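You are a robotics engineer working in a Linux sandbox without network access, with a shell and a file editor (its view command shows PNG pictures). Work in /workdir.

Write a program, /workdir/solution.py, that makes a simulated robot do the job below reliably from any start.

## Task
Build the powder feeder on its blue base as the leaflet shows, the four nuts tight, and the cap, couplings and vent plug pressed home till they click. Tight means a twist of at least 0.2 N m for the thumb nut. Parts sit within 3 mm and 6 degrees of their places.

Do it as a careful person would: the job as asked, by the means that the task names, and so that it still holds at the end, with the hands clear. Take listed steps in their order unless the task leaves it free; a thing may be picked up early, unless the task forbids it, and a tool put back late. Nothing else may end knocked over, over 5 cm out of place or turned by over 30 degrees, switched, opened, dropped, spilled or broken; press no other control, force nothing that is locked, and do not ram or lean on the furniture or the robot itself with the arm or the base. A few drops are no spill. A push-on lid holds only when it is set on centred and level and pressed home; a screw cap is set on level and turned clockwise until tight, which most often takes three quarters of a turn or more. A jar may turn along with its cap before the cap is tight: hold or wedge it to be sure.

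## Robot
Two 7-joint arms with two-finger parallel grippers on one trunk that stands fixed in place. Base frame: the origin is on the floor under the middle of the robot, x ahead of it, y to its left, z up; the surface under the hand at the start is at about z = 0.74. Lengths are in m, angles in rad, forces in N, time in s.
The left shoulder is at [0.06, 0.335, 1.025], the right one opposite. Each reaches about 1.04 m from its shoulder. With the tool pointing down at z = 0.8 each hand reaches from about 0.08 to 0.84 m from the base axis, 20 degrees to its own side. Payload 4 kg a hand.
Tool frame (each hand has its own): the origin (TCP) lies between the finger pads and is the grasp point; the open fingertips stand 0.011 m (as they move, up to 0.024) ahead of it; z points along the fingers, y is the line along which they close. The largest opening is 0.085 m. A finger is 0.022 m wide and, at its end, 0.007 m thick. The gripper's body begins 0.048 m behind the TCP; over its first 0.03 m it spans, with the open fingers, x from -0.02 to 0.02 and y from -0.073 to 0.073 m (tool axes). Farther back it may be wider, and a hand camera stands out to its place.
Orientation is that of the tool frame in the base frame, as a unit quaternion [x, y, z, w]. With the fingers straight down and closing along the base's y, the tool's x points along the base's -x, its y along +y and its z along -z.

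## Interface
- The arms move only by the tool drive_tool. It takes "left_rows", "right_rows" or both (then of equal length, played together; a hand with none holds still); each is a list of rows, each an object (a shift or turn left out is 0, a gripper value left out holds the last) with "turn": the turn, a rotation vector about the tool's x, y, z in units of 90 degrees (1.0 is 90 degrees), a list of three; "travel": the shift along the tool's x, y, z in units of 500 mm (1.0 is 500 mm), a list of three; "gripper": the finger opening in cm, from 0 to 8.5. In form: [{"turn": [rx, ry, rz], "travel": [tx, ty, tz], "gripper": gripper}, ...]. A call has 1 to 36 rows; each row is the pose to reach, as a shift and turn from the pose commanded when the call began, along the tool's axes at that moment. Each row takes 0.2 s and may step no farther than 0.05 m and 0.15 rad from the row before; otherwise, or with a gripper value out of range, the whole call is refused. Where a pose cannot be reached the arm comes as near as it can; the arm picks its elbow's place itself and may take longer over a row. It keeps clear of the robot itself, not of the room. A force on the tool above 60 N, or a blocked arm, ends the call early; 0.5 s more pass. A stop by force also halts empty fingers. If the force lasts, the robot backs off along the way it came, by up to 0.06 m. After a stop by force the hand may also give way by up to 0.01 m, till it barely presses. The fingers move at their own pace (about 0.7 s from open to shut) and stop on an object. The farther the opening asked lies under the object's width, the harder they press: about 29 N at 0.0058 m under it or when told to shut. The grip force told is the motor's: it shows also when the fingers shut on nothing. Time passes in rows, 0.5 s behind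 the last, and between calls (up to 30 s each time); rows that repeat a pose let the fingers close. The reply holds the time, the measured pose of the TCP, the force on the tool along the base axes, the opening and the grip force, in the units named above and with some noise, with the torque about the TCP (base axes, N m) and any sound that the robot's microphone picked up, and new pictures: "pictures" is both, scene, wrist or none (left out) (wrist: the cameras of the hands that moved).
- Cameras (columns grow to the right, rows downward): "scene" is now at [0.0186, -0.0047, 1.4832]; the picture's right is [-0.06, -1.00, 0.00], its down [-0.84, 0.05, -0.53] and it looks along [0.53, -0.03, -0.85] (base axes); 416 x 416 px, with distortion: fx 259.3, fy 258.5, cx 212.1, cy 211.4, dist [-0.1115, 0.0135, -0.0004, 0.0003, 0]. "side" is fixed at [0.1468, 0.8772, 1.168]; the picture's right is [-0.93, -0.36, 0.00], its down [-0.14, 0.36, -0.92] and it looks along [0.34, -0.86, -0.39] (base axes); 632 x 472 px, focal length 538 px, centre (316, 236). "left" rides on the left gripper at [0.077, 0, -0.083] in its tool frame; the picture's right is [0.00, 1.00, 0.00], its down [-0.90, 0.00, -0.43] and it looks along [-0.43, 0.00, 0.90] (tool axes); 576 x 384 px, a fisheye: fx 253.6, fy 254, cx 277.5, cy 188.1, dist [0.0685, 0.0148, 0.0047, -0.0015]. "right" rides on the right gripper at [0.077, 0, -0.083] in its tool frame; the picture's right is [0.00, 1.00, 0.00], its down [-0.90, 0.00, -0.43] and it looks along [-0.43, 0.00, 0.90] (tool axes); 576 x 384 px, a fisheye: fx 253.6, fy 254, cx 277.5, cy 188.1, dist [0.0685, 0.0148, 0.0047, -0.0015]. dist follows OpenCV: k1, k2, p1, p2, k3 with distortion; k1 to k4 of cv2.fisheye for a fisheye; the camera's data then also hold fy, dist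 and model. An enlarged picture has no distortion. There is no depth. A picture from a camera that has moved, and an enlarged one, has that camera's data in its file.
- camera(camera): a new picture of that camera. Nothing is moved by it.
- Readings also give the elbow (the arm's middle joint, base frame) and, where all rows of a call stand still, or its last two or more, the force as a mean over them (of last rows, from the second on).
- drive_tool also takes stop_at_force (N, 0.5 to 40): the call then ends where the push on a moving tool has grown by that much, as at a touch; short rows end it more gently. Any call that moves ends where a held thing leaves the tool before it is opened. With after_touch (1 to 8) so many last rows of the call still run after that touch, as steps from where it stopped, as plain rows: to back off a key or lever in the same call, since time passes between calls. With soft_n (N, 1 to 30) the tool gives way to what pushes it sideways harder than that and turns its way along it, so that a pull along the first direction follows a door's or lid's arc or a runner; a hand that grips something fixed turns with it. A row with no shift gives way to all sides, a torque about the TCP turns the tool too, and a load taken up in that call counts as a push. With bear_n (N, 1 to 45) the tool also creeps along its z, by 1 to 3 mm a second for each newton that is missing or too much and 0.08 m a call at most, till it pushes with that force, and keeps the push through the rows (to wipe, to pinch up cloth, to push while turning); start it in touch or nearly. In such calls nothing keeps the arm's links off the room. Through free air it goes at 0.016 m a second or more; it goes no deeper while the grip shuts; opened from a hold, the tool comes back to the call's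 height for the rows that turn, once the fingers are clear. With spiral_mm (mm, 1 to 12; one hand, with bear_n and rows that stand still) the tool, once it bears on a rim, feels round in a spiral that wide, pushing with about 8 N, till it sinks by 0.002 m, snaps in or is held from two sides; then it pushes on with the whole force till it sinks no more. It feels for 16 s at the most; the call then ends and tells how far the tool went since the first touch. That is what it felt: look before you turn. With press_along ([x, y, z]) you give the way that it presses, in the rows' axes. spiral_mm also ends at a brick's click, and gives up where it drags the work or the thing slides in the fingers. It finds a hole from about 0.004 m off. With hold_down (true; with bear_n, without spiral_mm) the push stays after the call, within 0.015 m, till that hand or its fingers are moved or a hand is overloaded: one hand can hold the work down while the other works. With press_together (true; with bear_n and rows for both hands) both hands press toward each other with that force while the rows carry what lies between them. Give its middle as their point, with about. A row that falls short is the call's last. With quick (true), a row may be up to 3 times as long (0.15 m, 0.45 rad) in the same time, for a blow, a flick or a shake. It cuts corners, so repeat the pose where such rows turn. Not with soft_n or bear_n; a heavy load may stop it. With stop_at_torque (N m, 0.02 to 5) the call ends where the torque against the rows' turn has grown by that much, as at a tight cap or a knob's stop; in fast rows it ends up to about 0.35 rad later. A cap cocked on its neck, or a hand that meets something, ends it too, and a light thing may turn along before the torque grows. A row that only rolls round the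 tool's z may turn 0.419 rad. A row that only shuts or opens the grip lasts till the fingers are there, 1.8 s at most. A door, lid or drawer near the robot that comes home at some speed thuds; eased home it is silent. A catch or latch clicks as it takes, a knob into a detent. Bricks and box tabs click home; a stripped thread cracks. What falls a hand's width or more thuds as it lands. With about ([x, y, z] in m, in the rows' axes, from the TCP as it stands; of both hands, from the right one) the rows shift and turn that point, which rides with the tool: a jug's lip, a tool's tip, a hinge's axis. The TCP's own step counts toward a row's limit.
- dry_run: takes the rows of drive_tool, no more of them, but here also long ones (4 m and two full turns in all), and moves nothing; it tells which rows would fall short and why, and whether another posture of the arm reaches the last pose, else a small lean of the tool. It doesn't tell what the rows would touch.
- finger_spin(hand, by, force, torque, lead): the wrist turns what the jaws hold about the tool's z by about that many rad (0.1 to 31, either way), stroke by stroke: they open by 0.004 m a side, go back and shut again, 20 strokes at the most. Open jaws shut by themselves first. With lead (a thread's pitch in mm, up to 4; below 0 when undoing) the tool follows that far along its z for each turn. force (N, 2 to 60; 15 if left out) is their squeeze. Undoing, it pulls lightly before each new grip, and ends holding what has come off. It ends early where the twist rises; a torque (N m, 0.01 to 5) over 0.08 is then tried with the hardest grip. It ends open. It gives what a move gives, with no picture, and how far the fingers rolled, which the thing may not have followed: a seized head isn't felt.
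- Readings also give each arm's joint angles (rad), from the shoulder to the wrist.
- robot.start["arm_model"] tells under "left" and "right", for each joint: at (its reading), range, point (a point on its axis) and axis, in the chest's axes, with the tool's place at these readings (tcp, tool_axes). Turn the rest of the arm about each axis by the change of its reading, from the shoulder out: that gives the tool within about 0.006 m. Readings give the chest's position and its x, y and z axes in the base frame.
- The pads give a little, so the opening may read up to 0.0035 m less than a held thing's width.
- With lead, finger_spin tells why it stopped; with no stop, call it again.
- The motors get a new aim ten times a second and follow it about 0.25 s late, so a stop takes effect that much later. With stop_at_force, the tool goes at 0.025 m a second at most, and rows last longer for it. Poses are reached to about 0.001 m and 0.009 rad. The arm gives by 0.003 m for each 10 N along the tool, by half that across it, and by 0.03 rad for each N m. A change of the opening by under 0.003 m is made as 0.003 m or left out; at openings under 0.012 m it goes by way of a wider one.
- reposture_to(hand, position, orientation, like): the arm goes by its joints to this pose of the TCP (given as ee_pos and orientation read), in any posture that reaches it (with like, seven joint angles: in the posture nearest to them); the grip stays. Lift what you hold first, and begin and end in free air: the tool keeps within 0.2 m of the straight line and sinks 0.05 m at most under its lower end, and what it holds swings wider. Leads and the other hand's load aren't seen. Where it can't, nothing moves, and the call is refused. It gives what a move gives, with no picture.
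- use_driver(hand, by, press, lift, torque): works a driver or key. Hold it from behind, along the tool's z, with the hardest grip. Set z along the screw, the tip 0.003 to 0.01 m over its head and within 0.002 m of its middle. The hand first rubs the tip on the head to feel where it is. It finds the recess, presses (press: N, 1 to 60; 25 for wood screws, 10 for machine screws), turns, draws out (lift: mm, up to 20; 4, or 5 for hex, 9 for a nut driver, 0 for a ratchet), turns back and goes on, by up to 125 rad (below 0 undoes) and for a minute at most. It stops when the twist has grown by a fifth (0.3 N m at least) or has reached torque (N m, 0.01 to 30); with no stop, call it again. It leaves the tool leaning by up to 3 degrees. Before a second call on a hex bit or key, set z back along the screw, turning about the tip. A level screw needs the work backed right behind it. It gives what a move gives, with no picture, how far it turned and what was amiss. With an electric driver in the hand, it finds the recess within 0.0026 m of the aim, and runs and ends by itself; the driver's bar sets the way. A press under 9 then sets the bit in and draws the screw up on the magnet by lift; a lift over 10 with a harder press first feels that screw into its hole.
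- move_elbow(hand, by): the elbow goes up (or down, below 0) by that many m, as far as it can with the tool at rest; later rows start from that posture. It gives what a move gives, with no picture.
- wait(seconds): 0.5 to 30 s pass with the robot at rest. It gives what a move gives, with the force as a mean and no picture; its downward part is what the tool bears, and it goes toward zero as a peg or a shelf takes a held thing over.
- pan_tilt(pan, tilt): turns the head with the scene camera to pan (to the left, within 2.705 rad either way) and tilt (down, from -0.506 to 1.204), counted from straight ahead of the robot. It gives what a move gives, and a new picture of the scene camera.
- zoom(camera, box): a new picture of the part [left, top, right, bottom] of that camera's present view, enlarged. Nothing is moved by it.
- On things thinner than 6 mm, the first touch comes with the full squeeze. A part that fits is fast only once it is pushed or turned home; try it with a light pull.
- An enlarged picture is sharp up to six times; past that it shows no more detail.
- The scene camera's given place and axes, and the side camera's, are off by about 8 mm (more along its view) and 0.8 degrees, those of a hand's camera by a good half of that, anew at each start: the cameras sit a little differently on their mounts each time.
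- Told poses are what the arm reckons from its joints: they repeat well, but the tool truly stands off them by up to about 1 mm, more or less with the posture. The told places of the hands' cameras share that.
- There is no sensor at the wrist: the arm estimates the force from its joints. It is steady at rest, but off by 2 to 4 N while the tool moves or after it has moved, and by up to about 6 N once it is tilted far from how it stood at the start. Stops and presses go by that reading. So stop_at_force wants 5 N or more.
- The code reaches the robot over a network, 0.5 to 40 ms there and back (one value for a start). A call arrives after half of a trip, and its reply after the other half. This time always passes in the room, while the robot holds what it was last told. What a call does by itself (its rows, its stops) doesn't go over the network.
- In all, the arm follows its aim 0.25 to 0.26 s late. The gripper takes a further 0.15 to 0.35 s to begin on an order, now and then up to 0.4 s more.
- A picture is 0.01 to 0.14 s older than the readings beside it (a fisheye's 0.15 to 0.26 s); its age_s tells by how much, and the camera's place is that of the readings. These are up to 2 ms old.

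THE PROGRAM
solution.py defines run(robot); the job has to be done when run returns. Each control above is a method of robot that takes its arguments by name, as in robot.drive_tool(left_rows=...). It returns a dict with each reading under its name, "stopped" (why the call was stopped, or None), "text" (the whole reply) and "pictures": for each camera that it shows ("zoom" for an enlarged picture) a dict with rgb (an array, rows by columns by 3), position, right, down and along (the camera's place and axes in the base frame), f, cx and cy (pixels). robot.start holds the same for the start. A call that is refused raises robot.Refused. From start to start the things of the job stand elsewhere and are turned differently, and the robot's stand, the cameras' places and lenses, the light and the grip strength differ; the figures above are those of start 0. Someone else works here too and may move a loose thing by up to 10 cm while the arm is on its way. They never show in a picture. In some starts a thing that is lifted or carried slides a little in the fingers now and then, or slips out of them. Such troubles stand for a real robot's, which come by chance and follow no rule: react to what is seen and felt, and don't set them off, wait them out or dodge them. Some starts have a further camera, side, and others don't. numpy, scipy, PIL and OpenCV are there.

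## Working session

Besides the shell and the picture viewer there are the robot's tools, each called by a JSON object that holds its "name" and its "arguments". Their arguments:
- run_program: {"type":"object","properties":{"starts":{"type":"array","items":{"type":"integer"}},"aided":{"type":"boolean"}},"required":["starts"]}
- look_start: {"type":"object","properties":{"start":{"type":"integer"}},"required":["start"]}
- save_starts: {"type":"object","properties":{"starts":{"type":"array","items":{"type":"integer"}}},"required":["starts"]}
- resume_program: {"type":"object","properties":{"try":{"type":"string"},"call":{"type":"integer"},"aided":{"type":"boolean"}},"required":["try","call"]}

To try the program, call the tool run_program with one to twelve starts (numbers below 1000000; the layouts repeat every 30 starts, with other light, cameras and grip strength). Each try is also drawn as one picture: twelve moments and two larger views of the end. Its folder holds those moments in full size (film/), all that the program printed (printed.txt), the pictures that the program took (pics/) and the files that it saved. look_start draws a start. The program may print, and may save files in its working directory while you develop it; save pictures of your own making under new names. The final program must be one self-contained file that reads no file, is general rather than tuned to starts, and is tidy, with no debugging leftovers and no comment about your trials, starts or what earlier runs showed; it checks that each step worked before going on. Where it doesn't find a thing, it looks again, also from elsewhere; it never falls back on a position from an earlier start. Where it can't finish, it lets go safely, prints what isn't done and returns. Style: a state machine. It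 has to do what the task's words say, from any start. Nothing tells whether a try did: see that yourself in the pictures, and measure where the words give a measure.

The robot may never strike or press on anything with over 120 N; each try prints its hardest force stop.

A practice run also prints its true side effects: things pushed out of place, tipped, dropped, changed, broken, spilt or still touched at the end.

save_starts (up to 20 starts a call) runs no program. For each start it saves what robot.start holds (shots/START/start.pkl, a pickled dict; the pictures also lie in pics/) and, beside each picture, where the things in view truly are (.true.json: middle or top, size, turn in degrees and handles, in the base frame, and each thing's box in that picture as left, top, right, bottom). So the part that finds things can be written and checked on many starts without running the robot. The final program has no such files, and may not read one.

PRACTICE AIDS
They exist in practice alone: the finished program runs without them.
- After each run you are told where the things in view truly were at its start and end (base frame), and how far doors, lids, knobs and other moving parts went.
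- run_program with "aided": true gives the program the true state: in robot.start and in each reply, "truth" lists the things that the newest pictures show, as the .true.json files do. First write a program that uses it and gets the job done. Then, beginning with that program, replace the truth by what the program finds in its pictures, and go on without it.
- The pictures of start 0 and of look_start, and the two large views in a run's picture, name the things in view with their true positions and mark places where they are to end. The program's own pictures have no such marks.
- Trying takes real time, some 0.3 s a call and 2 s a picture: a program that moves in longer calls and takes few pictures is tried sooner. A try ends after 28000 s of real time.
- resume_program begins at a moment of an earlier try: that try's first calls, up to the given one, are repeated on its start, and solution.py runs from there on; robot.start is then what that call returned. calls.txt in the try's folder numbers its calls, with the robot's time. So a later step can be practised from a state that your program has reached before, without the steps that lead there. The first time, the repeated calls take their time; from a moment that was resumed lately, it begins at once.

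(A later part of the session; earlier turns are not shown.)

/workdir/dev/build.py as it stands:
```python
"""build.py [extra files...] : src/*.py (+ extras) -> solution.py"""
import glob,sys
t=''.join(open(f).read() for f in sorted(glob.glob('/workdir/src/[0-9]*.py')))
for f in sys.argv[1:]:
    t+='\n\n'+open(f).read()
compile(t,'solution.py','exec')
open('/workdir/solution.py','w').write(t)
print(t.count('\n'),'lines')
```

{"name": "run_program", "arguments": {"starts": [100,103,105,107,102,109,101,110], "aided": true}}

```text
start 100: the program ran to its end; ended at 449 s after 379 calls; force stops 0; side effects: none; picture: runs/026_start100/film.png
truly, at the start (base frame, m): feeder drive base middle [0.611, 0.042, 0.793], turned -92.0 degrees; glide ring middle [0.578, 0.445, 0.745], turned -105.0 degrees; metering disc middle [0.459, 0.413, 0.749], turned 71.0 degrees; chamber ring middle [0.695, 0.273, 0.766], turned -83.0 degrees; chamber cover middle [0.457, 0.255, 0.756], turned -107.0 degrees; white spreader shoe middle [0.77, 0.111, 0.767], turned 69.0 degrees; black suction shoe middle [0.474, -0.25, 0.767], turned -75.0 degrees; hopper funnel middle [0.783, -0.064, 0.768], turned 113.0 degrees; stirrer cone middle [0.419, -0.205, 0.776], turned -24.0 degrees; sight tube middle [0.694, 0.446, 0.768], turned -109.0 degrees; powder sieve middle [0.567, -0.207, 0.75], turned -168.0 degrees; hopper lid middle [0.824, -0.29, 0.75], turned -143.0 degrees; red hub cap middle [0.402, 0.05, 0.747], turned 44.0 degrees; thumb nut middle [0.452, -0.366, 0.747], turned -83.0 degrees; thumb nut middle [0.528, -0.082, 0.747], turned -18.0 degrees; thumb nut middle [0.505, -0.167, 0.747], turned -178.0 degrees
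truly, at the end (base frame, m): feeder drive base middle [0.611, 0.042, 0.793], turned -92.0 degrees; glide ring middle [0.578, 0.445, 0.745], turned -105.0 degrees; metering disc middle [0.459, 0.413, 0.749], turned 71.0 degrees; chamber ring middle [0.612, 0.061, 0.796], turned -85.0 degrees; chamber cover middle [0.611, 0.06, 0.838], turned -92.0 degrees; white spreader shoe middle [0.77, 0.111, 0.767], turned 69.0 degrees; black suction shoe middle [0.474, -0.25, 0.767], turned -75.0 degrees; hopper funnel middle [0.641, 0.059, 0.863], turned 141.0 degrees; stirrer cone middle [0.419, -0.205, 0.776], turned -24.0 degrees; sight tube middle [0.642, 0.059, 0.909], turned -141.0 degrees; powder sieve middle [0.642, 0.059, 0.937], turned 175.0 degrees; hopper lid middle [0.642, 0.059, 0.949], turned -99.0 degrees; red hub cap middle [0.402, 0.05, 0.747], turned 44.0 degrees; thumb nut middle [0.452, -0.366, 0.747], turned -83.0 degrees; thumb nut middle [0.528, -0.082, 0.747], turned -18.0 degrees; thumb nut middle [0.505, -0.167, 0.747], turned -178.0 degrees
The feeder is built.

start 103: the program ran to its end; ended at 487 s after 372 calls; force stops 0; side effects: none; picture: runs/026_start103/film.png
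truly, at the start (base frame, m): feeder drive base middle [0.504, 0.006, 0.793], turned -172.0 degrees; glide ring middle [0.333, 0.422, 0.745], turned 44.0 degrees; metering disc middle [0.317, 0.1, 0.749], turned -85.0 degrees; chamber ring middle [0.501, 0.237, 0.766], turned -86.0 degrees; chamber cover middle [0.346, 0.259, 0.756], turned -83.0 degrees; white spreader shoe middle [0.365, -0.22, 0.767], turned -115.0 degrees; black suction shoe middle [0.421, -0.205, 0.767], turned -103.0 degrees; hopper funnel middle [0.68, 0.034, 0.768], turned -18.0 degrees; stirrer cone middle [0.505, 0.122, 0.776], turned 178.0 degrees; sight tube middle [0.618, 0.456, 0.768], turned -118.0 degrees; powder sieve middle [0.294, -0.409, 0.75], turned 170.0 degrees; hopper lid middle [0.393, -0.333, 0.75], turned -74.0 degrees; red hub cap middle [0.673, -0.291, 0.747], turned 150.0 degrees; thumb nut middle [0.373, -0.081, 0.747], turned -99.0 degrees; thumb nut middle [0.313, -0.128, 0.747], turned 177.0 degrees; thumb nut middle [0.391, -0.401, 0.747], turned 106.0 degrees
truly, at the end (base frame, m): feeder drive base middle [0.504, 0.006, 0.793], turned -172.0 degrees; glide ring middle [0.333, 0.422, 0.745], turned 44.0 degrees; metering disc middle [0.317, 0.1, 0.749], turned -85.0 degrees; chamber ring middle [0.522, 0.009, 0.796], turned -123.0 degrees; chamber cover middle [0.522, 0.009, 0.838], turned -172.0 degrees; white spreader shoe middle [0.365, -0.22, 0.767], turned -115.0 degrees; black suction shoe middle [0.421, -0.205, 0.767], turned -103.0 degrees; hopper funnel middle [0.527, -0.021, 0.863], turned -39.0 degrees; stirrer cone middle [0.505, 0.122, 0.776], turned 178.0 degrees; sight tube middle [0.527, -0.021, 0.909], turned -170.0 degrees; powder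 sieve middle [0.526, -0.022, 0.937], turned -62.0 degrees; hopper lid middle [0.526, -0.022, 0.949], turned -21.0 degrees; red hub cap middle [0.673, -0.291, 0.747], turned 150.0 degrees; thumb nut middle [0.373, -0.081, 0.747], turned -99.0 degrees; thumb nut middle [0.313, -0.128, 0.747], turned 177.0 degrees; thumb nut middle [0.391, -0.401, 0.747], turned 106.0 degrees
Setback in inspect: the chamber ring is not where it was
The feeder is built.

start 105: the program ran to its end; ended at 884 s after 578 calls; force stops 0; side effects: none; picture: runs/026_start105/film.png
truly, at the start (base frame, m): feeder drive base middle [0.497, -0.001, 0.793], turned -95.0 degrees; glide ring middle [0.461, 0.401, 0.745], turned 86.0 degrees; metering disc middle [0.299, 0.47, 0.749], turned -30.0 degrees; chamber ring middle [0.528, 0.237, 0.766], turned 179.0 degrees; chamber cover middle [0.339, 0.227, 0.756], turned 0.0 degrees; white spreader shoe middle [0.329, -0.104, 0.767], turned -85.0 degrees; black suction shoe middle [0.403, -0.322, 0.767], turned 158.0 degrees; hopper funnel middle [0.653, -0.268, 0.768], turned 32.0 degrees; stirrer cone middle [0.671, 0.073, 0.776], turned 67.0 degrees; sight tube middle [0.43, 0.496, 0.768], turned 116.0 degrees; powder sieve middle [0.326, -0.291, 0.75], turned 91.0 degrees; hopper lid middle [0.716, 0.003, 0.75], turned -65.0 degrees; red hub cap middle [0.322, -0.182, 0.747], turned -53.0 degrees; thumb nut middle [0.326, 0.051, 0.747], turned 114.0 degrees; thumb nut middle [0.384, 0.055, 0.747], turned -102.0 degrees; thumb nut middle [0.275, -0.398, 0.747], turned 173.0 degrees
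truly, at the end (base frame, m): feeder drive base middle [0.497, -0.001, 0.793], turned -95.0 degrees; glide ring middle [0.461, 0.401, 0.745], turned 86.0 degrees; metering disc middle [0.299, 0.47, 0.749], turned -30.0 degrees; chamber ring middle [0.498, 0.017, 0.796], turned -156.0 degrees; chamber cover middle [0.499, 0.017, 0.838], turned -95.0 degrees; white spreader shoe middle [0.329, -0.104, 0.767], turned -85.0 degrees; black suction shoe middle [0.402, -0.325, 0.767], turned 163.0 degrees; hopper funnel middle [0.529, 0.014, 0.863], turned 58.0 degrees; stirrer cone middle [0.671, 0.073, 0.776], turned 67.0 degrees; sight tube middle [0.53, 0.014, 0.909], turned 65.0 degrees; powder sieve middle [0.53, 0.014, 0.937], turned 74.0 degrees; hopper lid middle [0.53, 0.014, 0.949], turned -85.0 degrees; red hub cap middle [0.322, -0.182, 0.747], turned -53.0 degrees; thumb nut middle [0.326, 0.051, 0.747], turned 114.0 degrees; thumb nut middle [0.384, 0.055, 0.747], turned -102.0 degrees; thumb nut middle [0.275, -0.398, 0.747], turned 173.0 degrees
Setback in pick: the vent plug is not seen where it was
Setback in inspect: the vent plug is not where it was
Setback in align: the vent plug slipped out of the fingers
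Setback in align: the vent plug slipped out of the fingers
Setback in pick: the funnel slipped out of the fingers
Setback in align: the sieve slipped out of the fingers
The feeder is built.

start 107: the program ran to its end; ended at 476 s after 371 calls; force stops 0; side effects: none; picture: runs/026_start107/film.png
truly, at the start (base frame, m): feeder drive base middle [0.659, 0.064, 0.793], turned -19.0 degrees; glide ring middle [0.463, 0.42, 0.745], turned -180.0 degrees; metering disc middle [0.429, 0.535, 0.749], turned 120.0 degrees; chamber ring middle [0.623, 0.319, 0.766], turned -85.0 degrees; chamber cover middle [0.412, 0.231, 0.756], turned -179.0 degrees; white spreader shoe middle [0.427, 0.054, 0.767], turned 66.0 degrees; black suction shoe middle [0.45, -0.35, 0.767], turned 59.0 degrees; hopper funnel middle [0.526, -0.179, 0.768], turned -163.0 degrees; stirrer cone middle [0.45, -0.107, 0.776], turned -97.0 degrees; sight tube middle [0.559, 0.582, 0.768], turned 172.0 degrees; powder sieve middle [0.672, -0.342, 0.75], turned 62.0 degrees; hopper lid middle [0.359, -0.192, 0.75], turned 170.0 degrees; red hub cap middle [0.797, -0.205, 0.747], turned 62.0 degrees; thumb nut middle [0.338, -0.316, 0.747], turned 29.0 degrees; thumb nut middle [0.728, -0.099, 0.747], turned 31.0 degrees; thumb nut middle [0.502, 0.005, 0.747], turned 90.0 degrees
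truly, at the end (base frame, m): feeder drive base middle [0.659, 0.064, 0.793], turned -19.0 degrees; glide ring middle [0.463, 0.42, 0.745], turned -180.0 degrees; metering disc middle [0.429, 0.535, 0.749], turned 120.0 degrees; chamber ring middle [0.641, 0.07, 0.796], turned -104.0 degrees; chamber cover middle [0.642, 0.069, 0.838], turned -19.0 degrees; white spreader shoe middle [0.427, 0.054, 0.767], turned 66.0 degrees; black suction shoe middle [0.45, -0.35, 0.767], turned 59.0 degrees; hopper funnel middle [0.652, 0.098, 0.863], turned -151.0 degrees; stirrer cone middle [0.45, -0.107, 0.776], turned -97.0 degrees; sight tube middle [0.652, 0.099, 0.909], turned 123.0 degrees; powder sieve middle [0.652, 0.098, 0.937], turned 28.0 degrees; hopper lid middle [0.652, 0.098, 0.949], turned -103.0 degrees; red hub cap middle [0.797, -0.205, 0.747], turned 62.0 degrees; thumb nut middle [0.338, -0.316, 0.747], turned 29.0 degrees; thumb nut middle [0.728, -0.099, 0.747], turned 31.0 degrees; thumb nut middle [0.502, 0.005, 0.747], turned 90.0 degrees
Setback in align: the cover slipped out of the fingers
Setback in inspect: the funnel is not where it was
The feeder is built.

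start 102: the program ran to its end; ended at 464 s after 385 calls; force stops 0; side effects: none; picture: runs/026_start102/film.png
truly, at the start (base frame, m): feeder drive base middle [0.402, 0.16, 0.793], turned 24.0 degrees; glide ring middle [0.426, 0.56, 0.745], turned -106.0 degrees; metering disc middle [0.319, 0.631, 0.749], turned 105.0 degrees; chamber ring middle [0.532, 0.37, 0.766], turned -176.0 degrees; chamber cover middle [0.315, 0.355, 0.756], turned 4.0 degrees; white spreader shoe middle [0.678, 0.086, 0.767], turned -107.0 degrees; black suction shoe middle [0.358, -0.277, 0.767], turned -175.0 degrees; hopper funnel middle [0.527, -0.034, 0.773], turned -90.0 degrees; stirrer cone middle [0.284, -0.142, 0.776], turned 54.0 degrees; sight tube middle [0.233, 0.481, 0.768], turned -170.0 degrees; powder sieve middle [0.323, -0.058, 0.75], turned -13.0 degrees; hopper lid middle [0.697, -0.044, 0.75], turned -133.0 degrees; red hub cap middle [0.286, -0.258, 0.747], turned -87.0 degrees; thumb nut middle [0.551, 0.185, 0.747], turned 90.0 degrees; thumb nut middle [0.244, 0.226, 0.747], turned 81.0 degrees; thumb nut middle [0.39, -0.043, 0.747], turned 32.0 degrees
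truly, at the end (base frame, m): feeder drive base middle [0.402, 0.16, 0.793], turned 24.0 degrees; glide ring middle [0.426, 0.56, 0.745], turned -106.0 degrees; metering disc middle [0.319, 0.631, 0.749], turned 105.0 degrees; chamber ring middle [0.386, 0.153, 0.796], turned 133.0 degrees; chamber cover middle [0.385, 0.153, 0.838], turned 23.0 degrees; white spreader shoe middle [0.678, 0.086, 0.767], turned -107.0 degrees; black suction shoe middle [0.358, -0.277, 0.767], turned -175.0 degrees; hopper funnel middle [0.374, 0.18, 0.863], turned -66.0 degrees; stirrer cone middle [0.284, -0.142, 0.776], turned 54.0 degrees; sight tube middle [0.375, 0.18, 0.909], turned 93.0 degrees; powder sieve middle [0.375, 0.181, 0.937], turned 25.0 degrees; hopper lid middle [0.374, 0.181, 0.949], turned -96.0 degrees; red hub cap middle [0.286, -0.258, 0.747], turned -87.0 degrees; thumb nut middle [0.551, 0.185, 0.747], turned 90.0 degrees; thumb nut middle [0.244, 0.226, 0.747], turned 81.0 degrees; thumb nut middle [0.39, -0.043, 0.747], turned 32.0 degrees
The feeder is built.

start 109: the program ran to its end; ended at 460 s after 390 calls; force stops 0; side effects: none; picture: runs/026_start109/film.png
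truly, at the start (base frame, m): feeder drive base middle [0.366, 0.022, 0.793], turned 93.0 degrees; glide ring middle [0.627, 0.427, 0.745], turned -136.0 degrees; metering disc middle [0.414, 0.39, 0.749], turned 86.0 degrees; chamber ring middle [0.612, 0.22, 0.766], turned -20.0 degrees; chamber cover middle [0.412, 0.23, 0.756], turned -77.0 degrees; white spreader shoe middle [0.624, -0.113, 0.767], turned 114.0 degrees; black suction shoe middle [0.451, -0.333, 0.767], turned 47.0 degrees; hopper funnel middle [0.495, 0.071, 0.768], turned 83.0 degrees; stirrer cone middle [0.653, 0.004, 0.776], turned 108.0 degrees; sight tube middle [0.487, 0.502, 0.768], turned 127.0 degrees; powder sieve middle [0.361, -0.19, 0.75], turned 71.0 degrees; hopper lid middle [0.362, -0.414, 0.75], turned 26.0 degrees; red hub cap middle [0.441, -0.151, 0.747], turned -112.0 degrees; thumb nut middle [0.562, 0.043, 0.747], turned 88.0 degrees; thumb nut middle [0.296, -0.119, 0.747], turned -21.0 degrees; thumb nut middle [0.695, -0.244, 0.747], turned -151.0 degrees
truly, at the end (base frame, m): feeder drive base middle [0.366, 0.022, 0.793], turned 93.0 degrees; glide ring middle [0.627, 0.427, 0.745], turned -136.0 degrees; metering disc middle [0.414, 0.39, 0.749], turned 86.0 degrees; chamber ring middle [0.367, 0.004, 0.796], turned -77.0 degrees; chamber cover middle [0.367, 0.005, 0.838], turned 93.0 degrees; white spreader shoe middle [0.624, -0.113, 0.767], turned 114.0 degrees; black suction shoe middle [0.451, -0.333, 0.767], turned 47.0 degrees; hopper funnel middle [0.338, 0.004, 0.863], turned 102.0 degrees; stirrer cone middle [0.653, 0.004, 0.776], turned 108.0 degrees; sight tube middle [0.337, 0.004, 0.909], turned 55.0 degrees; powder sieve middle [0.338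, 0.004, 0.937], turned 88.0 degrees; hopper lid middle [0.338, 0.005, 0.949], turned 73.0 degrees; red hub cap middle [0.441, -0.151, 0.747], turned -112.0 degrees; thumb nut middle [0.562, 0.043, 0.747], turned 88.0 degrees; thumb nut middle [0.296, -0.119, 0.747], turned -21.0 degrees; thumb nut middle [0.695, -0.244, 0.747], turned -151.0 degrees
The feeder is built.

start 101: the program ran to its end; ended at 492 s after 381 calls; force stops 0; side effects: none; picture: runs/026_start101/film.png
truly, at the start (base frame, m): feeder drive base middle [0.484, -0.057, 0.793], turned 101.0 degrees; glide ring middle [0.52, 0.344, 0.745], turned -74.0 degrees; metering disc middle [0.293, 0.259, 0.749], turned 32.0 degrees; chamber ring middle [0.544, 0.19, 0.766], turned -80.0 degrees; chamber cover middle [0.293, 0.073, 0.756], turned -92.0 degrees; white spreader shoe middle [0.628, -0.334, 0.767], turned -77.0 degrees; black suction shoe middle [0.544, -0.476, 0.767], turned -117.0 degrees; hopper funnel middle [0.31, -0.483, 0.768], turned -179.0 degrees; stirrer cone middle [0.262, -0.12, 0.776], turned 133.0 degrees; sight tube middle [0.364, 0.402, 0.768], turned -51.0 degrees; powder sieve middle [0.631, -0.196, 0.75], turned 167.0 degrees; hopper lid middle [0.715, -0.357, 0.75], turned 53.0 degrees; red hub cap middle [0.603, 0.077, 0.747], turned -89.0 degrees; thumb nut middle [0.303, -0.385, 0.747], turned -13.0 degrees; thumb nut middle [0.373, -0.33, 0.747], turned 143.0 degrees; thumb nut middle [0.335, -0.067, 0.747], turned 118.0 degrees
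truly, at the end (base frame, m): feeder drive base middle [0.484, -0.057, 0.793], turned 101.0 degrees; glide ring middle [0.52, 0.344, 0.745], turned -74.0 degrees; metering disc middle [0.293, 0.259, 0.749], turned 32.0 degrees; chamber ring middle [0.487, -0.075, 0.796], turned -175.0 degrees; chamber cover middle [0.488, -0.075, 0.838], turned 100.0 degrees; white spreader shoe middle [0.628, -0.334, 0.767], turned -77.0 degrees; black suction shoe middle [0.544, -0.476, 0.767], turned -117.0 degrees; hopper funnel middle [0.459, -0.08, 0.863], turned -124.0 degrees; stirrer cone middle [0.262, -0.12, 0.776], turned 133.0 degrees; sight tube middle [0.459, -0.08, 0.909], turned -116.0 degrees; powder sieve middle [0.459, -0.08, 0.937], turned 178.0 degrees; hopper lid middle [0.459, -0.08, 0.949], turned 93.0 degrees; red hub cap middle [0.603, 0.077, 0.747], turned -89.0 degrees; thumb nut middle [0.303, -0.385, 0.747], turned -13.0 degrees; thumb nut middle [0.373, -0.33, 0.747], turned 143.0 degrees; thumb nut middle [0.335, -0.067, 0.747], turned 118.0 degrees
Setback in pick: the sieve is not seen where it was
Setback in inspect: the sieve is not where it was
The feeder is built.

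start 110: the program ran to its end; ended at 469 s after 361 calls; force stops 0; side effects: none; picture: runs/026_start110/film.png
truly, at the start (base frame, m): feeder drive base middle [0.464, 0.129, 0.793], turned -83.0 degrees; glide ring middle [0.531, 0.47, 0.745], turned -39.0 degrees; metering disc middle [0.536, 0.637, 0.749], turned -172.0 degrees; chamber ring middle [0.587, 0.316, 0.766], turned -94.0 degrees; chamber cover middle [0.383, 0.415, 0.756], turned -164.0 degrees; white spreader shoe middle [0.628, 0.041, 0.767], turned 27.0 degrees; black suction shoe middle [0.295, 0.057, 0.767], turned 4.0 degrees; hopper funnel middle [0.723, -0.064, 0.768], turned -48.0 degrees; stirrer cone middle [0.593, 0.159, 0.776], turned -99.0 degrees; sight tube middle [0.427, 0.587, 0.768], turned 51.0 degrees; powder sieve middle [0.348, -0.3, 0.75], turned 156.0 degrees; hopper lid middle [0.419, -0.188, 0.75], turned 6.0 degrees; red hub cap middle [0.627, 0.111, 0.747], turned 173.0 degrees; thumb nut middle [0.409, -0.03, 0.747], turned -18.0 degrees; thumb nut middle [0.356, -0.013, 0.747], turned -119.0 degrees; thumb nut middle [0.429, -0.119, 0.747], turned -140.0 degrees
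truly, at the end (base frame, m): feeder drive base middle [0.464, 0.129, 0.793], turned -83.0 degrees; glide ring middle [0.531, 0.47, 0.745], turned -39.0 degrees; metering disc middle [0.536, 0.637, 0.749], turned -172.0 degrees; chamber ring middle [0.463, 0.146, 0.796], turned -145.0 degrees; chamber cover middle [0.463, 0.147, 0.838], turned -83.0 degrees; white spreader shoe middle [0.628, 0.041, 0.767], turned 27.0 degrees; black suction shoe middle [0.295, 0.057, 0.767], turned 4.0 degrees; hopper funnel middle [0.493, 0.15, 0.863], turned -26.0 degrees; stirrer cone middle [0.593, 0.159, 0.776], turned -99.0 degrees; sight tube middle [0.493, 0.15, 0.909], turned -2.0 degrees; powder sieve middle [0.493, 0.15, 0.937], turned -153.0 degrees; hopper lid middle [0.493, 0.15, 0.949], turned 32.0 degrees; red hub cap middle [0.627, 0.111, 0.747], turned 173.0 degrees; thumb nut middle [0.409, -0.03, 0.747], turned -18.0 degrees; thumb nut middle [0.356, -0.013, 0.747], turned -119.0 degrees; thumb nut middle [0.429, -0.119, 0.747], turned -140.0 degrees
The feeder is built.
```

```bash
cd /workdir; python dev/build.py; for s in 100 103 105 107 102 109 101 110; do echo == $s; awk '/ CENTRE /{f=1} / RELEASE /{f=0} f' runs/026_start$s/log.txt | cut -c1-190; done; ls runs/026_start100 | grep locate
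```

```text
2699 lines
== 100
358 431s CENTRE vent plug cpu 53 swivel -1 -7
361 432s  locate cover sup 0.85  [611.87  60.66 823.13] [-0.48  0.26  0.  ] pts 384 tcp [640.9  58.7 987.6]
361 432s   inlet [641.86  59.76 836.13]
361 432s  locate lid sup 0.76  [643.72  60.19 940.13] [1.38 0.71 0.  ] pts 370 tcp [640.9  58.7 987.6]
362 433s   drive r n1 {'stop_at_force': 10.0} [639.9  57.7 987.4] F [-0.9 -1.  21. ] w17.9 g33 j [ 0.7  0.9  0.2  0.7 -0.1  1.4 -0. ] 
365 434s  locate cover sup 0.86  [611.76  60.51 823.13] [-1.97 -0.6   0.  ] pts 370 tcp [639.9  57.7 987.4]
365 434s   inlet [641.75  59.61 836.13]
365 434s  locate lid sup 0.75  [642.83  59.55 940.13] [-0.89 -0.64  0.  ] pts 370 tcp [639.9  57.7 987.4]
366 435s   drive r n1 {'stop_at_force': 10.0} [639.9  57.8 987.4] F [-0.7 -0.9 21.2] w17.9 g33 j [ 0.7  0.9  0.2  0.7 -0.1  1.4 -0. ] 
369 436s  locate cover sup 0.85  [611.81  60.44 823.13] [-1.03 -0.03  0.  ] pts 373 tcp [640.   57.8 987.4]
369 436s   inlet [641.8   59.55 836.13]
369 436s  locate lid sup 0.73  [642.9   59.64 940.13] [0.07 0.09 0.  ] pts 370 tcp [640.   57.8 987.4]
370 437s   drive r n1 {'stop_at_force': 10.0} [639.8  57.7 987.4] F [ 0.6  0.1 20.9] w17.9 g32 j [ 0.7  0.9  0.2  0.7 -0.1  1.4 -0. ] 
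373 438s  locate cover sup 0.83  [611.8   60.46 823.13] [-1.11 -0.09  0.  ] pts 373 tcp [639.8  57.8 987.4]
373 438s   inlet [641.79  59.57 836.13]
373 438s  locate lid sup 0.72  [642.79  59.68 940.13] [-0.11  0.05  0.  ] pts 369 tcp [639.8  57.8 987.4]
== 103
351 470s CENTRE vent plug cpu 80 swivel -7 1
354 471s  locate cover sup 0.88  [522.53   8.26 823.15] [-1.97  0.09  0.  ] pts 519 tcp [529.8 -20.4 985.9]
354 471s   inlet [526.75 -21.44 836.15]
354 471s  locate lid sup 0.73  [529.79 -20.18 940.15] [0.94 1.32 0.  ] pts 385 tcp [529.8 -20.4 985.9]
355 472s   drive r n1 {'stop_at_force': 10.0} [529.1 -20.8 985.9] F [-0.3 -0.4 22. ] w17.6 g34 j [ 0.6  0.6  0.   1.2 -0.   1.3  0.1] 
358 473s  locate cover sup 0.90  [522.67   8.2  823.15] [-2.77 -1.3   0.  ] pts 508 tcp [529.  -20.8 985.9]
358 473s   inlet [526.9  -21.5  836.15]
358 473s  locate lid sup 0.63  [529.67 -20.51 940.15] [-0.12 -0.33  0.  ] pts 383 tcp [529.  -20.8 985.9]
359 474s   drive r n1 {'stop_at_force': 10.0} [528.6 -21.  985.9] F [ 3.6  1.8 21.1] w17.6 g33 j [ 0.6  0.6  0.   1.2 -0.   1.3  0.1] 
362 475s  locate cover sup 0.88  [522.5    8.22 823.15] [-2.82 -0.95  0.  ] pts 508 tcp [528.3 -21.1 985.7]
362 475s   inlet [526.72 -21.48 836.15]
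362 475s  locate lid sup 0.66  [528.74 -20.72 940.15] [-0.93 -0.2   0.  ] pts 383 tcp [528.3 -21.1 985.7]
363 476s   drive r n1 {'stop_at_force': 10.0} [526.6 -21.6 985.9] F [ 5.3  1.5 20.5] w17.6 g34 j [ 0.6  0.6  0.   1.2 -0.   1.3  0.1] 
364 477s    truth powder sieve [526. -22. 938. -62.   1.]
366 477s  locate cover sup 0.91  [522.4    8.43 823.15] [-1.99 -0.54  0.  ] pts 436 tcp [526.3 -21.7 985.9]
366 477s   inlet [526.6  -21.28 836.15]
366 477s  locate lid sup 0.57  [527.18 -21.19 940.15] [-1.56 -0.47  0.  ] pts 384 tcp [526.3 -21.7 985.9]
== 105
556 864s CENTRE vent plug cpu 175 swivel -17 24
559 865s  locate cover sup 0.85  [499.45  17.35 822.83] [-0.92  0.19  0.  ] pts 408 tcp [531.2  15.5 985.1]
559 865s   inlet [529.33  14.66 835.83]
559 865s  locate lid sup 0.73  [531.3   15.61 939.83] [1.05 1.11 0.  ] pts 382 tcp [531.2  15.5 985.1]
560 866s   drive r n1 {'stop_at_force': 10.0} [530.8  15.1 985. ] F [-0.3 -1.8 20.9] w17.9 g32 j [ 0.4  0.7 -0.5  1.   0.3  1.4 -0.2] 
563 867s  locate cover sup 0.85  [499.3   17.27 822.83] [-2.12 -1.    0.  ] pts 387 tcp [530.8  15.1 985. ]
563 867s   inlet [529.18  14.59 835.83]
563 867s  locate lid sup 0.69  [530.85  15.21 939.83] [-0.45 -0.4   0.  ] pts 382 tcp [530.8  15.1 985. ]
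564 868s   drive r n1 {'stop_at_force': 10.0} [530.6  14.9 984.8] F [ 2.9  0.7 20. ] w17.9 g32 j [ 0.4  0.7 -0.5  1.1  0.3  1.4 -0.2] 
567 870s  locate cover sup 0.83  [499.6   17.1  822.83] [-1.36 -0.76  0.  ] pts 391 tcp [530.5  14.9 984.8]
567 870s   inlet [529.48  14.42 835.83]
567 870s  locate lid sup 0.65  [530.88  15.04 939.83] [ 0.04 -0.17  0.  ] pts 381 tcp [530.5  14.9 984.8]
568 871s   drive r n1 {'stop_at_force': 10.0} [530.5  14.9 984.8] F [ 2.7  0.6 20.1] w17.9 g33 j [ 0.4  0.7 -0.5  1.1  0.3  1.4 -0.2] 
571 872s  locate cover sup 0.82  [499.45  17.15 822.83] [-1.55 -0.55  0.  ] pts 391 tcp [530.5  14.9 984.8]
571 872s   inlet [529.33  14.46 835.83]
571 872s  locate lid sup 0.65  [530.72  15.11 939.83] [-0.17  0.07  0.  ] pts 381 tcp [530.5  14.9 984.8]
== 107
350 459s CENTRE vent plug cpu 62 swivel 4 -7
353 460s  locate cover sup 0.95  [642.1   69.11 822.32] [-0.86 -0.17  0.  ] pts 409 tcp [649.2 100.  987.1]
353 460s   inlet [651.8   97.5  835.32]
353 460s  locate lid sup 0.75  [653.78  97.17 939.32] [ 1.12 -0.5   0.  ] pts 337 tcp [649.2 100.  987.1]
354 461s   drive l n1 {'stop_at_force': 10.0} [648.7 100.4 987. ] F [ 0.3  2.2 21. ] w17.9 g38 j [ 0.3  0.6 -0.1  1.3 -0.   0.9  0.3] 
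357 462s  locate cover sup 0.94  [642.12  69.37 822.32] [-1.96  0.59  0.  ] pts 404 tcp [648.7 100.3 987. ]
357 462s   inlet [651.81  97.76 835.32]
357 462s  locate lid sup 0.74  [653.36  97.63 939.32] [-0.42  0.47  0.  ] pts 337 tcp [648.7 100.3 987. ]
358 463s   drive l n1 {'stop_at_force': 10.0} [648.7 100.3 987. ] F [ 1.7  1.3 19.7] w17.9 g37 j [ 0.3  0.6 -0.1  1.3 -0.   0.9  0.3] 
361 464s  locate cover sup 0.94  [642.07  69.24 822.32] [-1.59  0.    0.  ] pts 402 tcp [648.7 100.3 987. ]
361 464s   inlet [651.76  97.64 835.32]
361 464s  locate lid sup 0.74  [653.33  97.55 939.32] [-0.03 -0.08  0.  ] pts 337 tcp [648.7 100.3 987. ]
362 465s   drive l n1 {'stop_at_force': 10.0} [648.7 100.3 987.3] F [ 3.6  1.1 19.2] w17.9 g38 j [ 0.3  0.6 -0.1  1.3 -0.   0.9  0.3] 
365 466s  locate cover sup 0.95  [642.31  69.28 822.32] [-1.32  0.12  0.  ] pts 402 tcp [648.7 100.3 987.3]
365 466s   inlet [652.01  97.67 835.32]
365 466s  locate lid sup 0.74  [653.43  97.57 939.32] [0.1  0.02 0.  ] pts 338 tcp [648.7 100.3 987.3]
== 102
361 439s CENTRE vent plug cpu 72 swivel 33 -10
364 440s  locate cover sup 0.79  [385.24 153.71 822.53] [-1.69  1.59  0.  ] pts 415 tcp [375.7 180.9 985.1]
364 440s   inlet [373.32 181.24 835.53]
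364 440s  locate lid sup 0.72  [375.78 181.21 939.53] [0.81 1.57 0.  ] pts 379 tcp [375.7 180.9 985.1]
365 441s   drive r n1 {'stop_at_force': 10.0} [375.2 180.3 985. ] F [ 1.3 -2.4 21.1] w17.9 g38 j [ 1.1  0.7  0.3  1.  -0.2  1.4  0.3] 
368 442s  locate cover sup 0.76  [385.21 153.64 822.53] [-2.53 -0.05  0.  ] pts 403 tcp [375.1 180.3 985.2]
368 442s   inlet [373.26 181.16 835.53]
368 442s  locate lid sup 0.67  [375.24 180.62 939.53] [-0.54 -0.59  0.  ] pts 379 tcp [375.1 180.3 985.2]
369 443s   drive r n1 {'stop_at_force': 10.0} [375.  180.4 985.2] F [ 1.9 -3.  21.3] w17.9 g39 j [ 1.1  0.7  0.3  1.  -0.2  1.4  0.3] 
372 444s  locate cover sup 0.76  [385.17 153.61 822.53] [-2.03  0.51  0.  ] pts 407 tcp [375.  180.5 985.2]
372 444s   inlet [373.24 181.14 835.53]
372 444s  locate lid sup 0.66  [375.13 180.81 939.53] [-0.11  0.2   0.  ] pts 379 tcp [375.  180.5 985.2]
373 445s   drive r n1 {'stop_at_force': 10.0} [374.7 180.6 985.2] F [ 3.2 -2.1 21.1] w17.9 g39 j [ 1.1  0.7  0.3  1.  -0.2  1.4  0.3] 
376 446s  locate cover sup 0.78  [385.18 153.55 822.53] [-1.91  0.26  0.  ] pts 404 tcp [374.6 180.7 985.2]
376 446s   inlet [373.24 181.07 835.53]
376 446s  locate lid sup 0.69  [374.87 180.92 939.53] [-0.26  0.11  0.  ] pts 379 tcp [374.6 180.7 985.2]
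== 109
369 443s CENTRE vent plug cpu 51 swivel 36 2
372 444s  locate cover sup 0.87  [367.28   5.41 822.9 ] [-0.62 -0.14  0.  ] pts 470 tcp [338.8   6.5 985.6]
372 444s   inlet [337.32   3.96 835.9 ]
372 444s  locate lid sup 0.75  [338.64   5.67 939.9 ] [0.7  1.59 0.  ] pts 381 tcp [338.8   6.5 985.6]
373 445s   drive r n1 {'stop_at_force': 10.0} [338.6   6.1 985.6] F [-1.2 -1.1 20. ] w17.9 g31 j [ 0.8  0.4 -0.1  1.6  0.   1.1  0.2] 
376 446s  locate cover sup 0.85  [367.48   5.56 822.9 ] [-1.12 -1.58  0.  ] pts 446 tcp [338.6   6.  985.6]
376 446s   inlet [337.52   4.09 835.9 ]
376 446s  locate lid sup 0.71  [338.59   5.34 939.9 ] [-0.05 -0.33  0.  ] pts 379 tcp [338.6   6.  985.6]
377 447s   drive r n1 {'stop_at_force': 10.0} [338.5   5.8 985.6] F [-0.9  0.6 19.1] w17.9 g31 j [ 0.8  0.3 -0.1  1.6  0.   1.1  0.2] 
380 448s  locate cover sup 0.87  [367.5    5.56 822.9 ] [-1.05 -1.24  0.  ] pts 446 tcp [338.5   5.8 985.6]
380 448s   inlet [337.54   4.12 835.9 ]
380 448s  locate lid sup 0.72  [338.48   5.2  939.9 ] [-0.11 -0.14  0.  ] pts 379 tcp [338.5   5.8 985.6]
381 449s   drive r n1 {'stop_at_force': 10.0} [338.4   5.8 985.6] F [ 0.5  0.8 18.9] w17.9 g31 j [ 0.8  0.3 -0.1  1.6  0.   1.1  0.2] 
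384 450s  locate cover sup 0.87  [367.48   5.63 822.9 ] [-0.97 -1.04  0.  ] pts 447 tcp [338.3   5.7 985.6]
384 450s   inlet [337.51   4.18 835.9 ]
384 450s  locate lid sup 0.74  [338.36   5.19 939.9 ] [-0.12 -0.01  0.  ] pts 379 tcp [338.3   5.7 985.6]
== 101
360 476s CENTRE vent plug cpu 77 swivel 18 -2
363 477s  locate cover sup 0.84  [487.89 -74.54 822.76] [-0.25  0.01  0.  ] pts 502 tcp [461.  -77.6 987.1]
363 477s   inlet [458.4  -80.04 835.76]
363 477s  locate lid sup 0.72  [459.31 -79.23 939.76] [0.66 0.76 0.  ] pts 369 tcp [461.  -77.6 987.1]
364 478s   drive r n1 {'stop_at_force': 10.0} [460.7 -77.7 987.1] F [-1.5 -1.4 20.7] w18.1 g38 j [ 0.6  0.6  0.1  1.3 -0.   1.5  0.2] 
367 479s  locate cover sup 0.83  [487.89 -74.53 822.76] [-0.92 -0.74  0.  ] pts 486 tcp [460.8 -77.7 987.1]
367 479s   inlet [458.39 -80.03 835.76]
367 479s  locate lid sup 0.71  [459.09 -79.35 939.76] [-0.21 -0.12  0.  ] pts 367 tcp [460.8 -77.7 987.1]
368 480s   drive r n1 {'stop_at_force': 10.0} [460.7 -77.8 987.1] F [-0.6  0.4 20.4] w18.1 g38 j [ 0.6  0.6  0.1  1.3 -0.   1.5  0.2] 
371 481s  locate cover sup 0.81  [487.81 -74.53 822.76] [-0.78 -0.62  0.  ] pts 488 tcp [460.8 -77.8 987.1]
371 481s   inlet [458.32 -80.03 835.76]
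371 481s  locate lid sup 0.69  [459.11 -79.28 939.76] [0.02 0.07 0.  ] pts 367 tcp [460.8 -77.8 987.1]
372 482s   drive r n1 {'stop_at_force': 10.0} [460.7 -77.8 987.1] F [ 1.   0.8 20.1] w18.1 g38 j [ 0.6  0.6  0.1  1.3 -0.   1.5  0.2] 
375 483s  locate cover sup 0.82  [487.89 -74.57 822.76] [-0.73 -0.72  0.  ] pts 487 tcp [460.6 -77.9 987.1]
375 483s   inlet [458.39 -80.06 835.76]
375 483s  locate lid sup 0.69  [459.05 -79.42 939.76] [-0.06 -0.14  0.  ] pts 367 tcp [460.6 -77.9 987.1]
== 110
340 452s CENTRE vent plug cpu 94 swivel 8 38
343 453s  locate cover sup 0.94  [462.91 146.84 822.03] [-0.57  1.9   0.  ] pts 389 tcp [491.4 149.8 986.9]
343 453s   inlet [492.68 150.53 835.03]
343 453s  locate lid sup 0.75  [494.29 148.08 939.03] [ 1.05 -0.55  0.  ] pts 366 tcp [491.4 149.8 986.9]
344 454s   drive l n1 {'stop_at_force': 10.0} [490.8 150.3 986.8] F [-0.3 -2.  19.6] w18.0 g37 j [ 0.1  0.3 -0.4  1.7  0.1  1.   0.2] 
347 455s  locate cover sup 0.91  [463.05 146.77 822.03] [-1.47  2.37  0.  ] pts 323 tcp [490.8 150.4 986.7]
347 455s   inlet [492.82 150.45 835.03]
347 455s  locate lid sup 0.71  [493.95 148.37 939.03] [-0.35  0.3   0.  ] pts 368 tcp [490.8 150.4 986.7]
348 456s   drive l n1 {'stop_at_force': 10.0} [490.7 150.6 986.7] F [ 0.7 -4.  19.2] w18.0 g37 j [ 0.1  0.3 -0.4  1.7  0.1  0.9  0.2] 
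351 457s  locate cover sup 0.91  [463.   146.69 822.03] [-1.17  2.    0.  ] pts 324 tcp [490.7 150.7 986.7]
351 457s   inlet [492.78 150.37 835.03]
351 457s  locate lid sup 0.71  [493.89 148.58 939.03] [-0.06  0.21  0.  ] pts 368 tcp [490.7 150.7 986.7]
352 458s   drive l n1 {'stop_at_force': 10.0} [490.7 151.3 987.2] F [ 1.3 -4.5 20.1] w18.0 g37 j [ 0.1  0.3 -0.4  1.7  0.1  0.9  0.2] 
355 459s  locate cover sup 0.92  [462.94 146.7  822.03] [-1.17  1.81  0.  ] pts 324 tcp [490.7 151.4 987.2]
355 459s   inlet [492.71 150.39 835.03]
355 459s  locate lid sup 0.74  [493.74 149.32 939.03] [-0.15  0.74  0.  ] pts 368 tcp [490.7 151.4 987.2]
d_0050_361_locate_cover.jpg
d_0051_361_locate_lid.jpg
d_0052_365_locate_cover.jpg
d_0053_365_locate_lid.jpg
d_0054_369_locate_cover.jpg
d_0055_369_locate_lid.jpg
d_0056_373_locate_cover.jpg
d_0057_373_locate_lid.jpg
```

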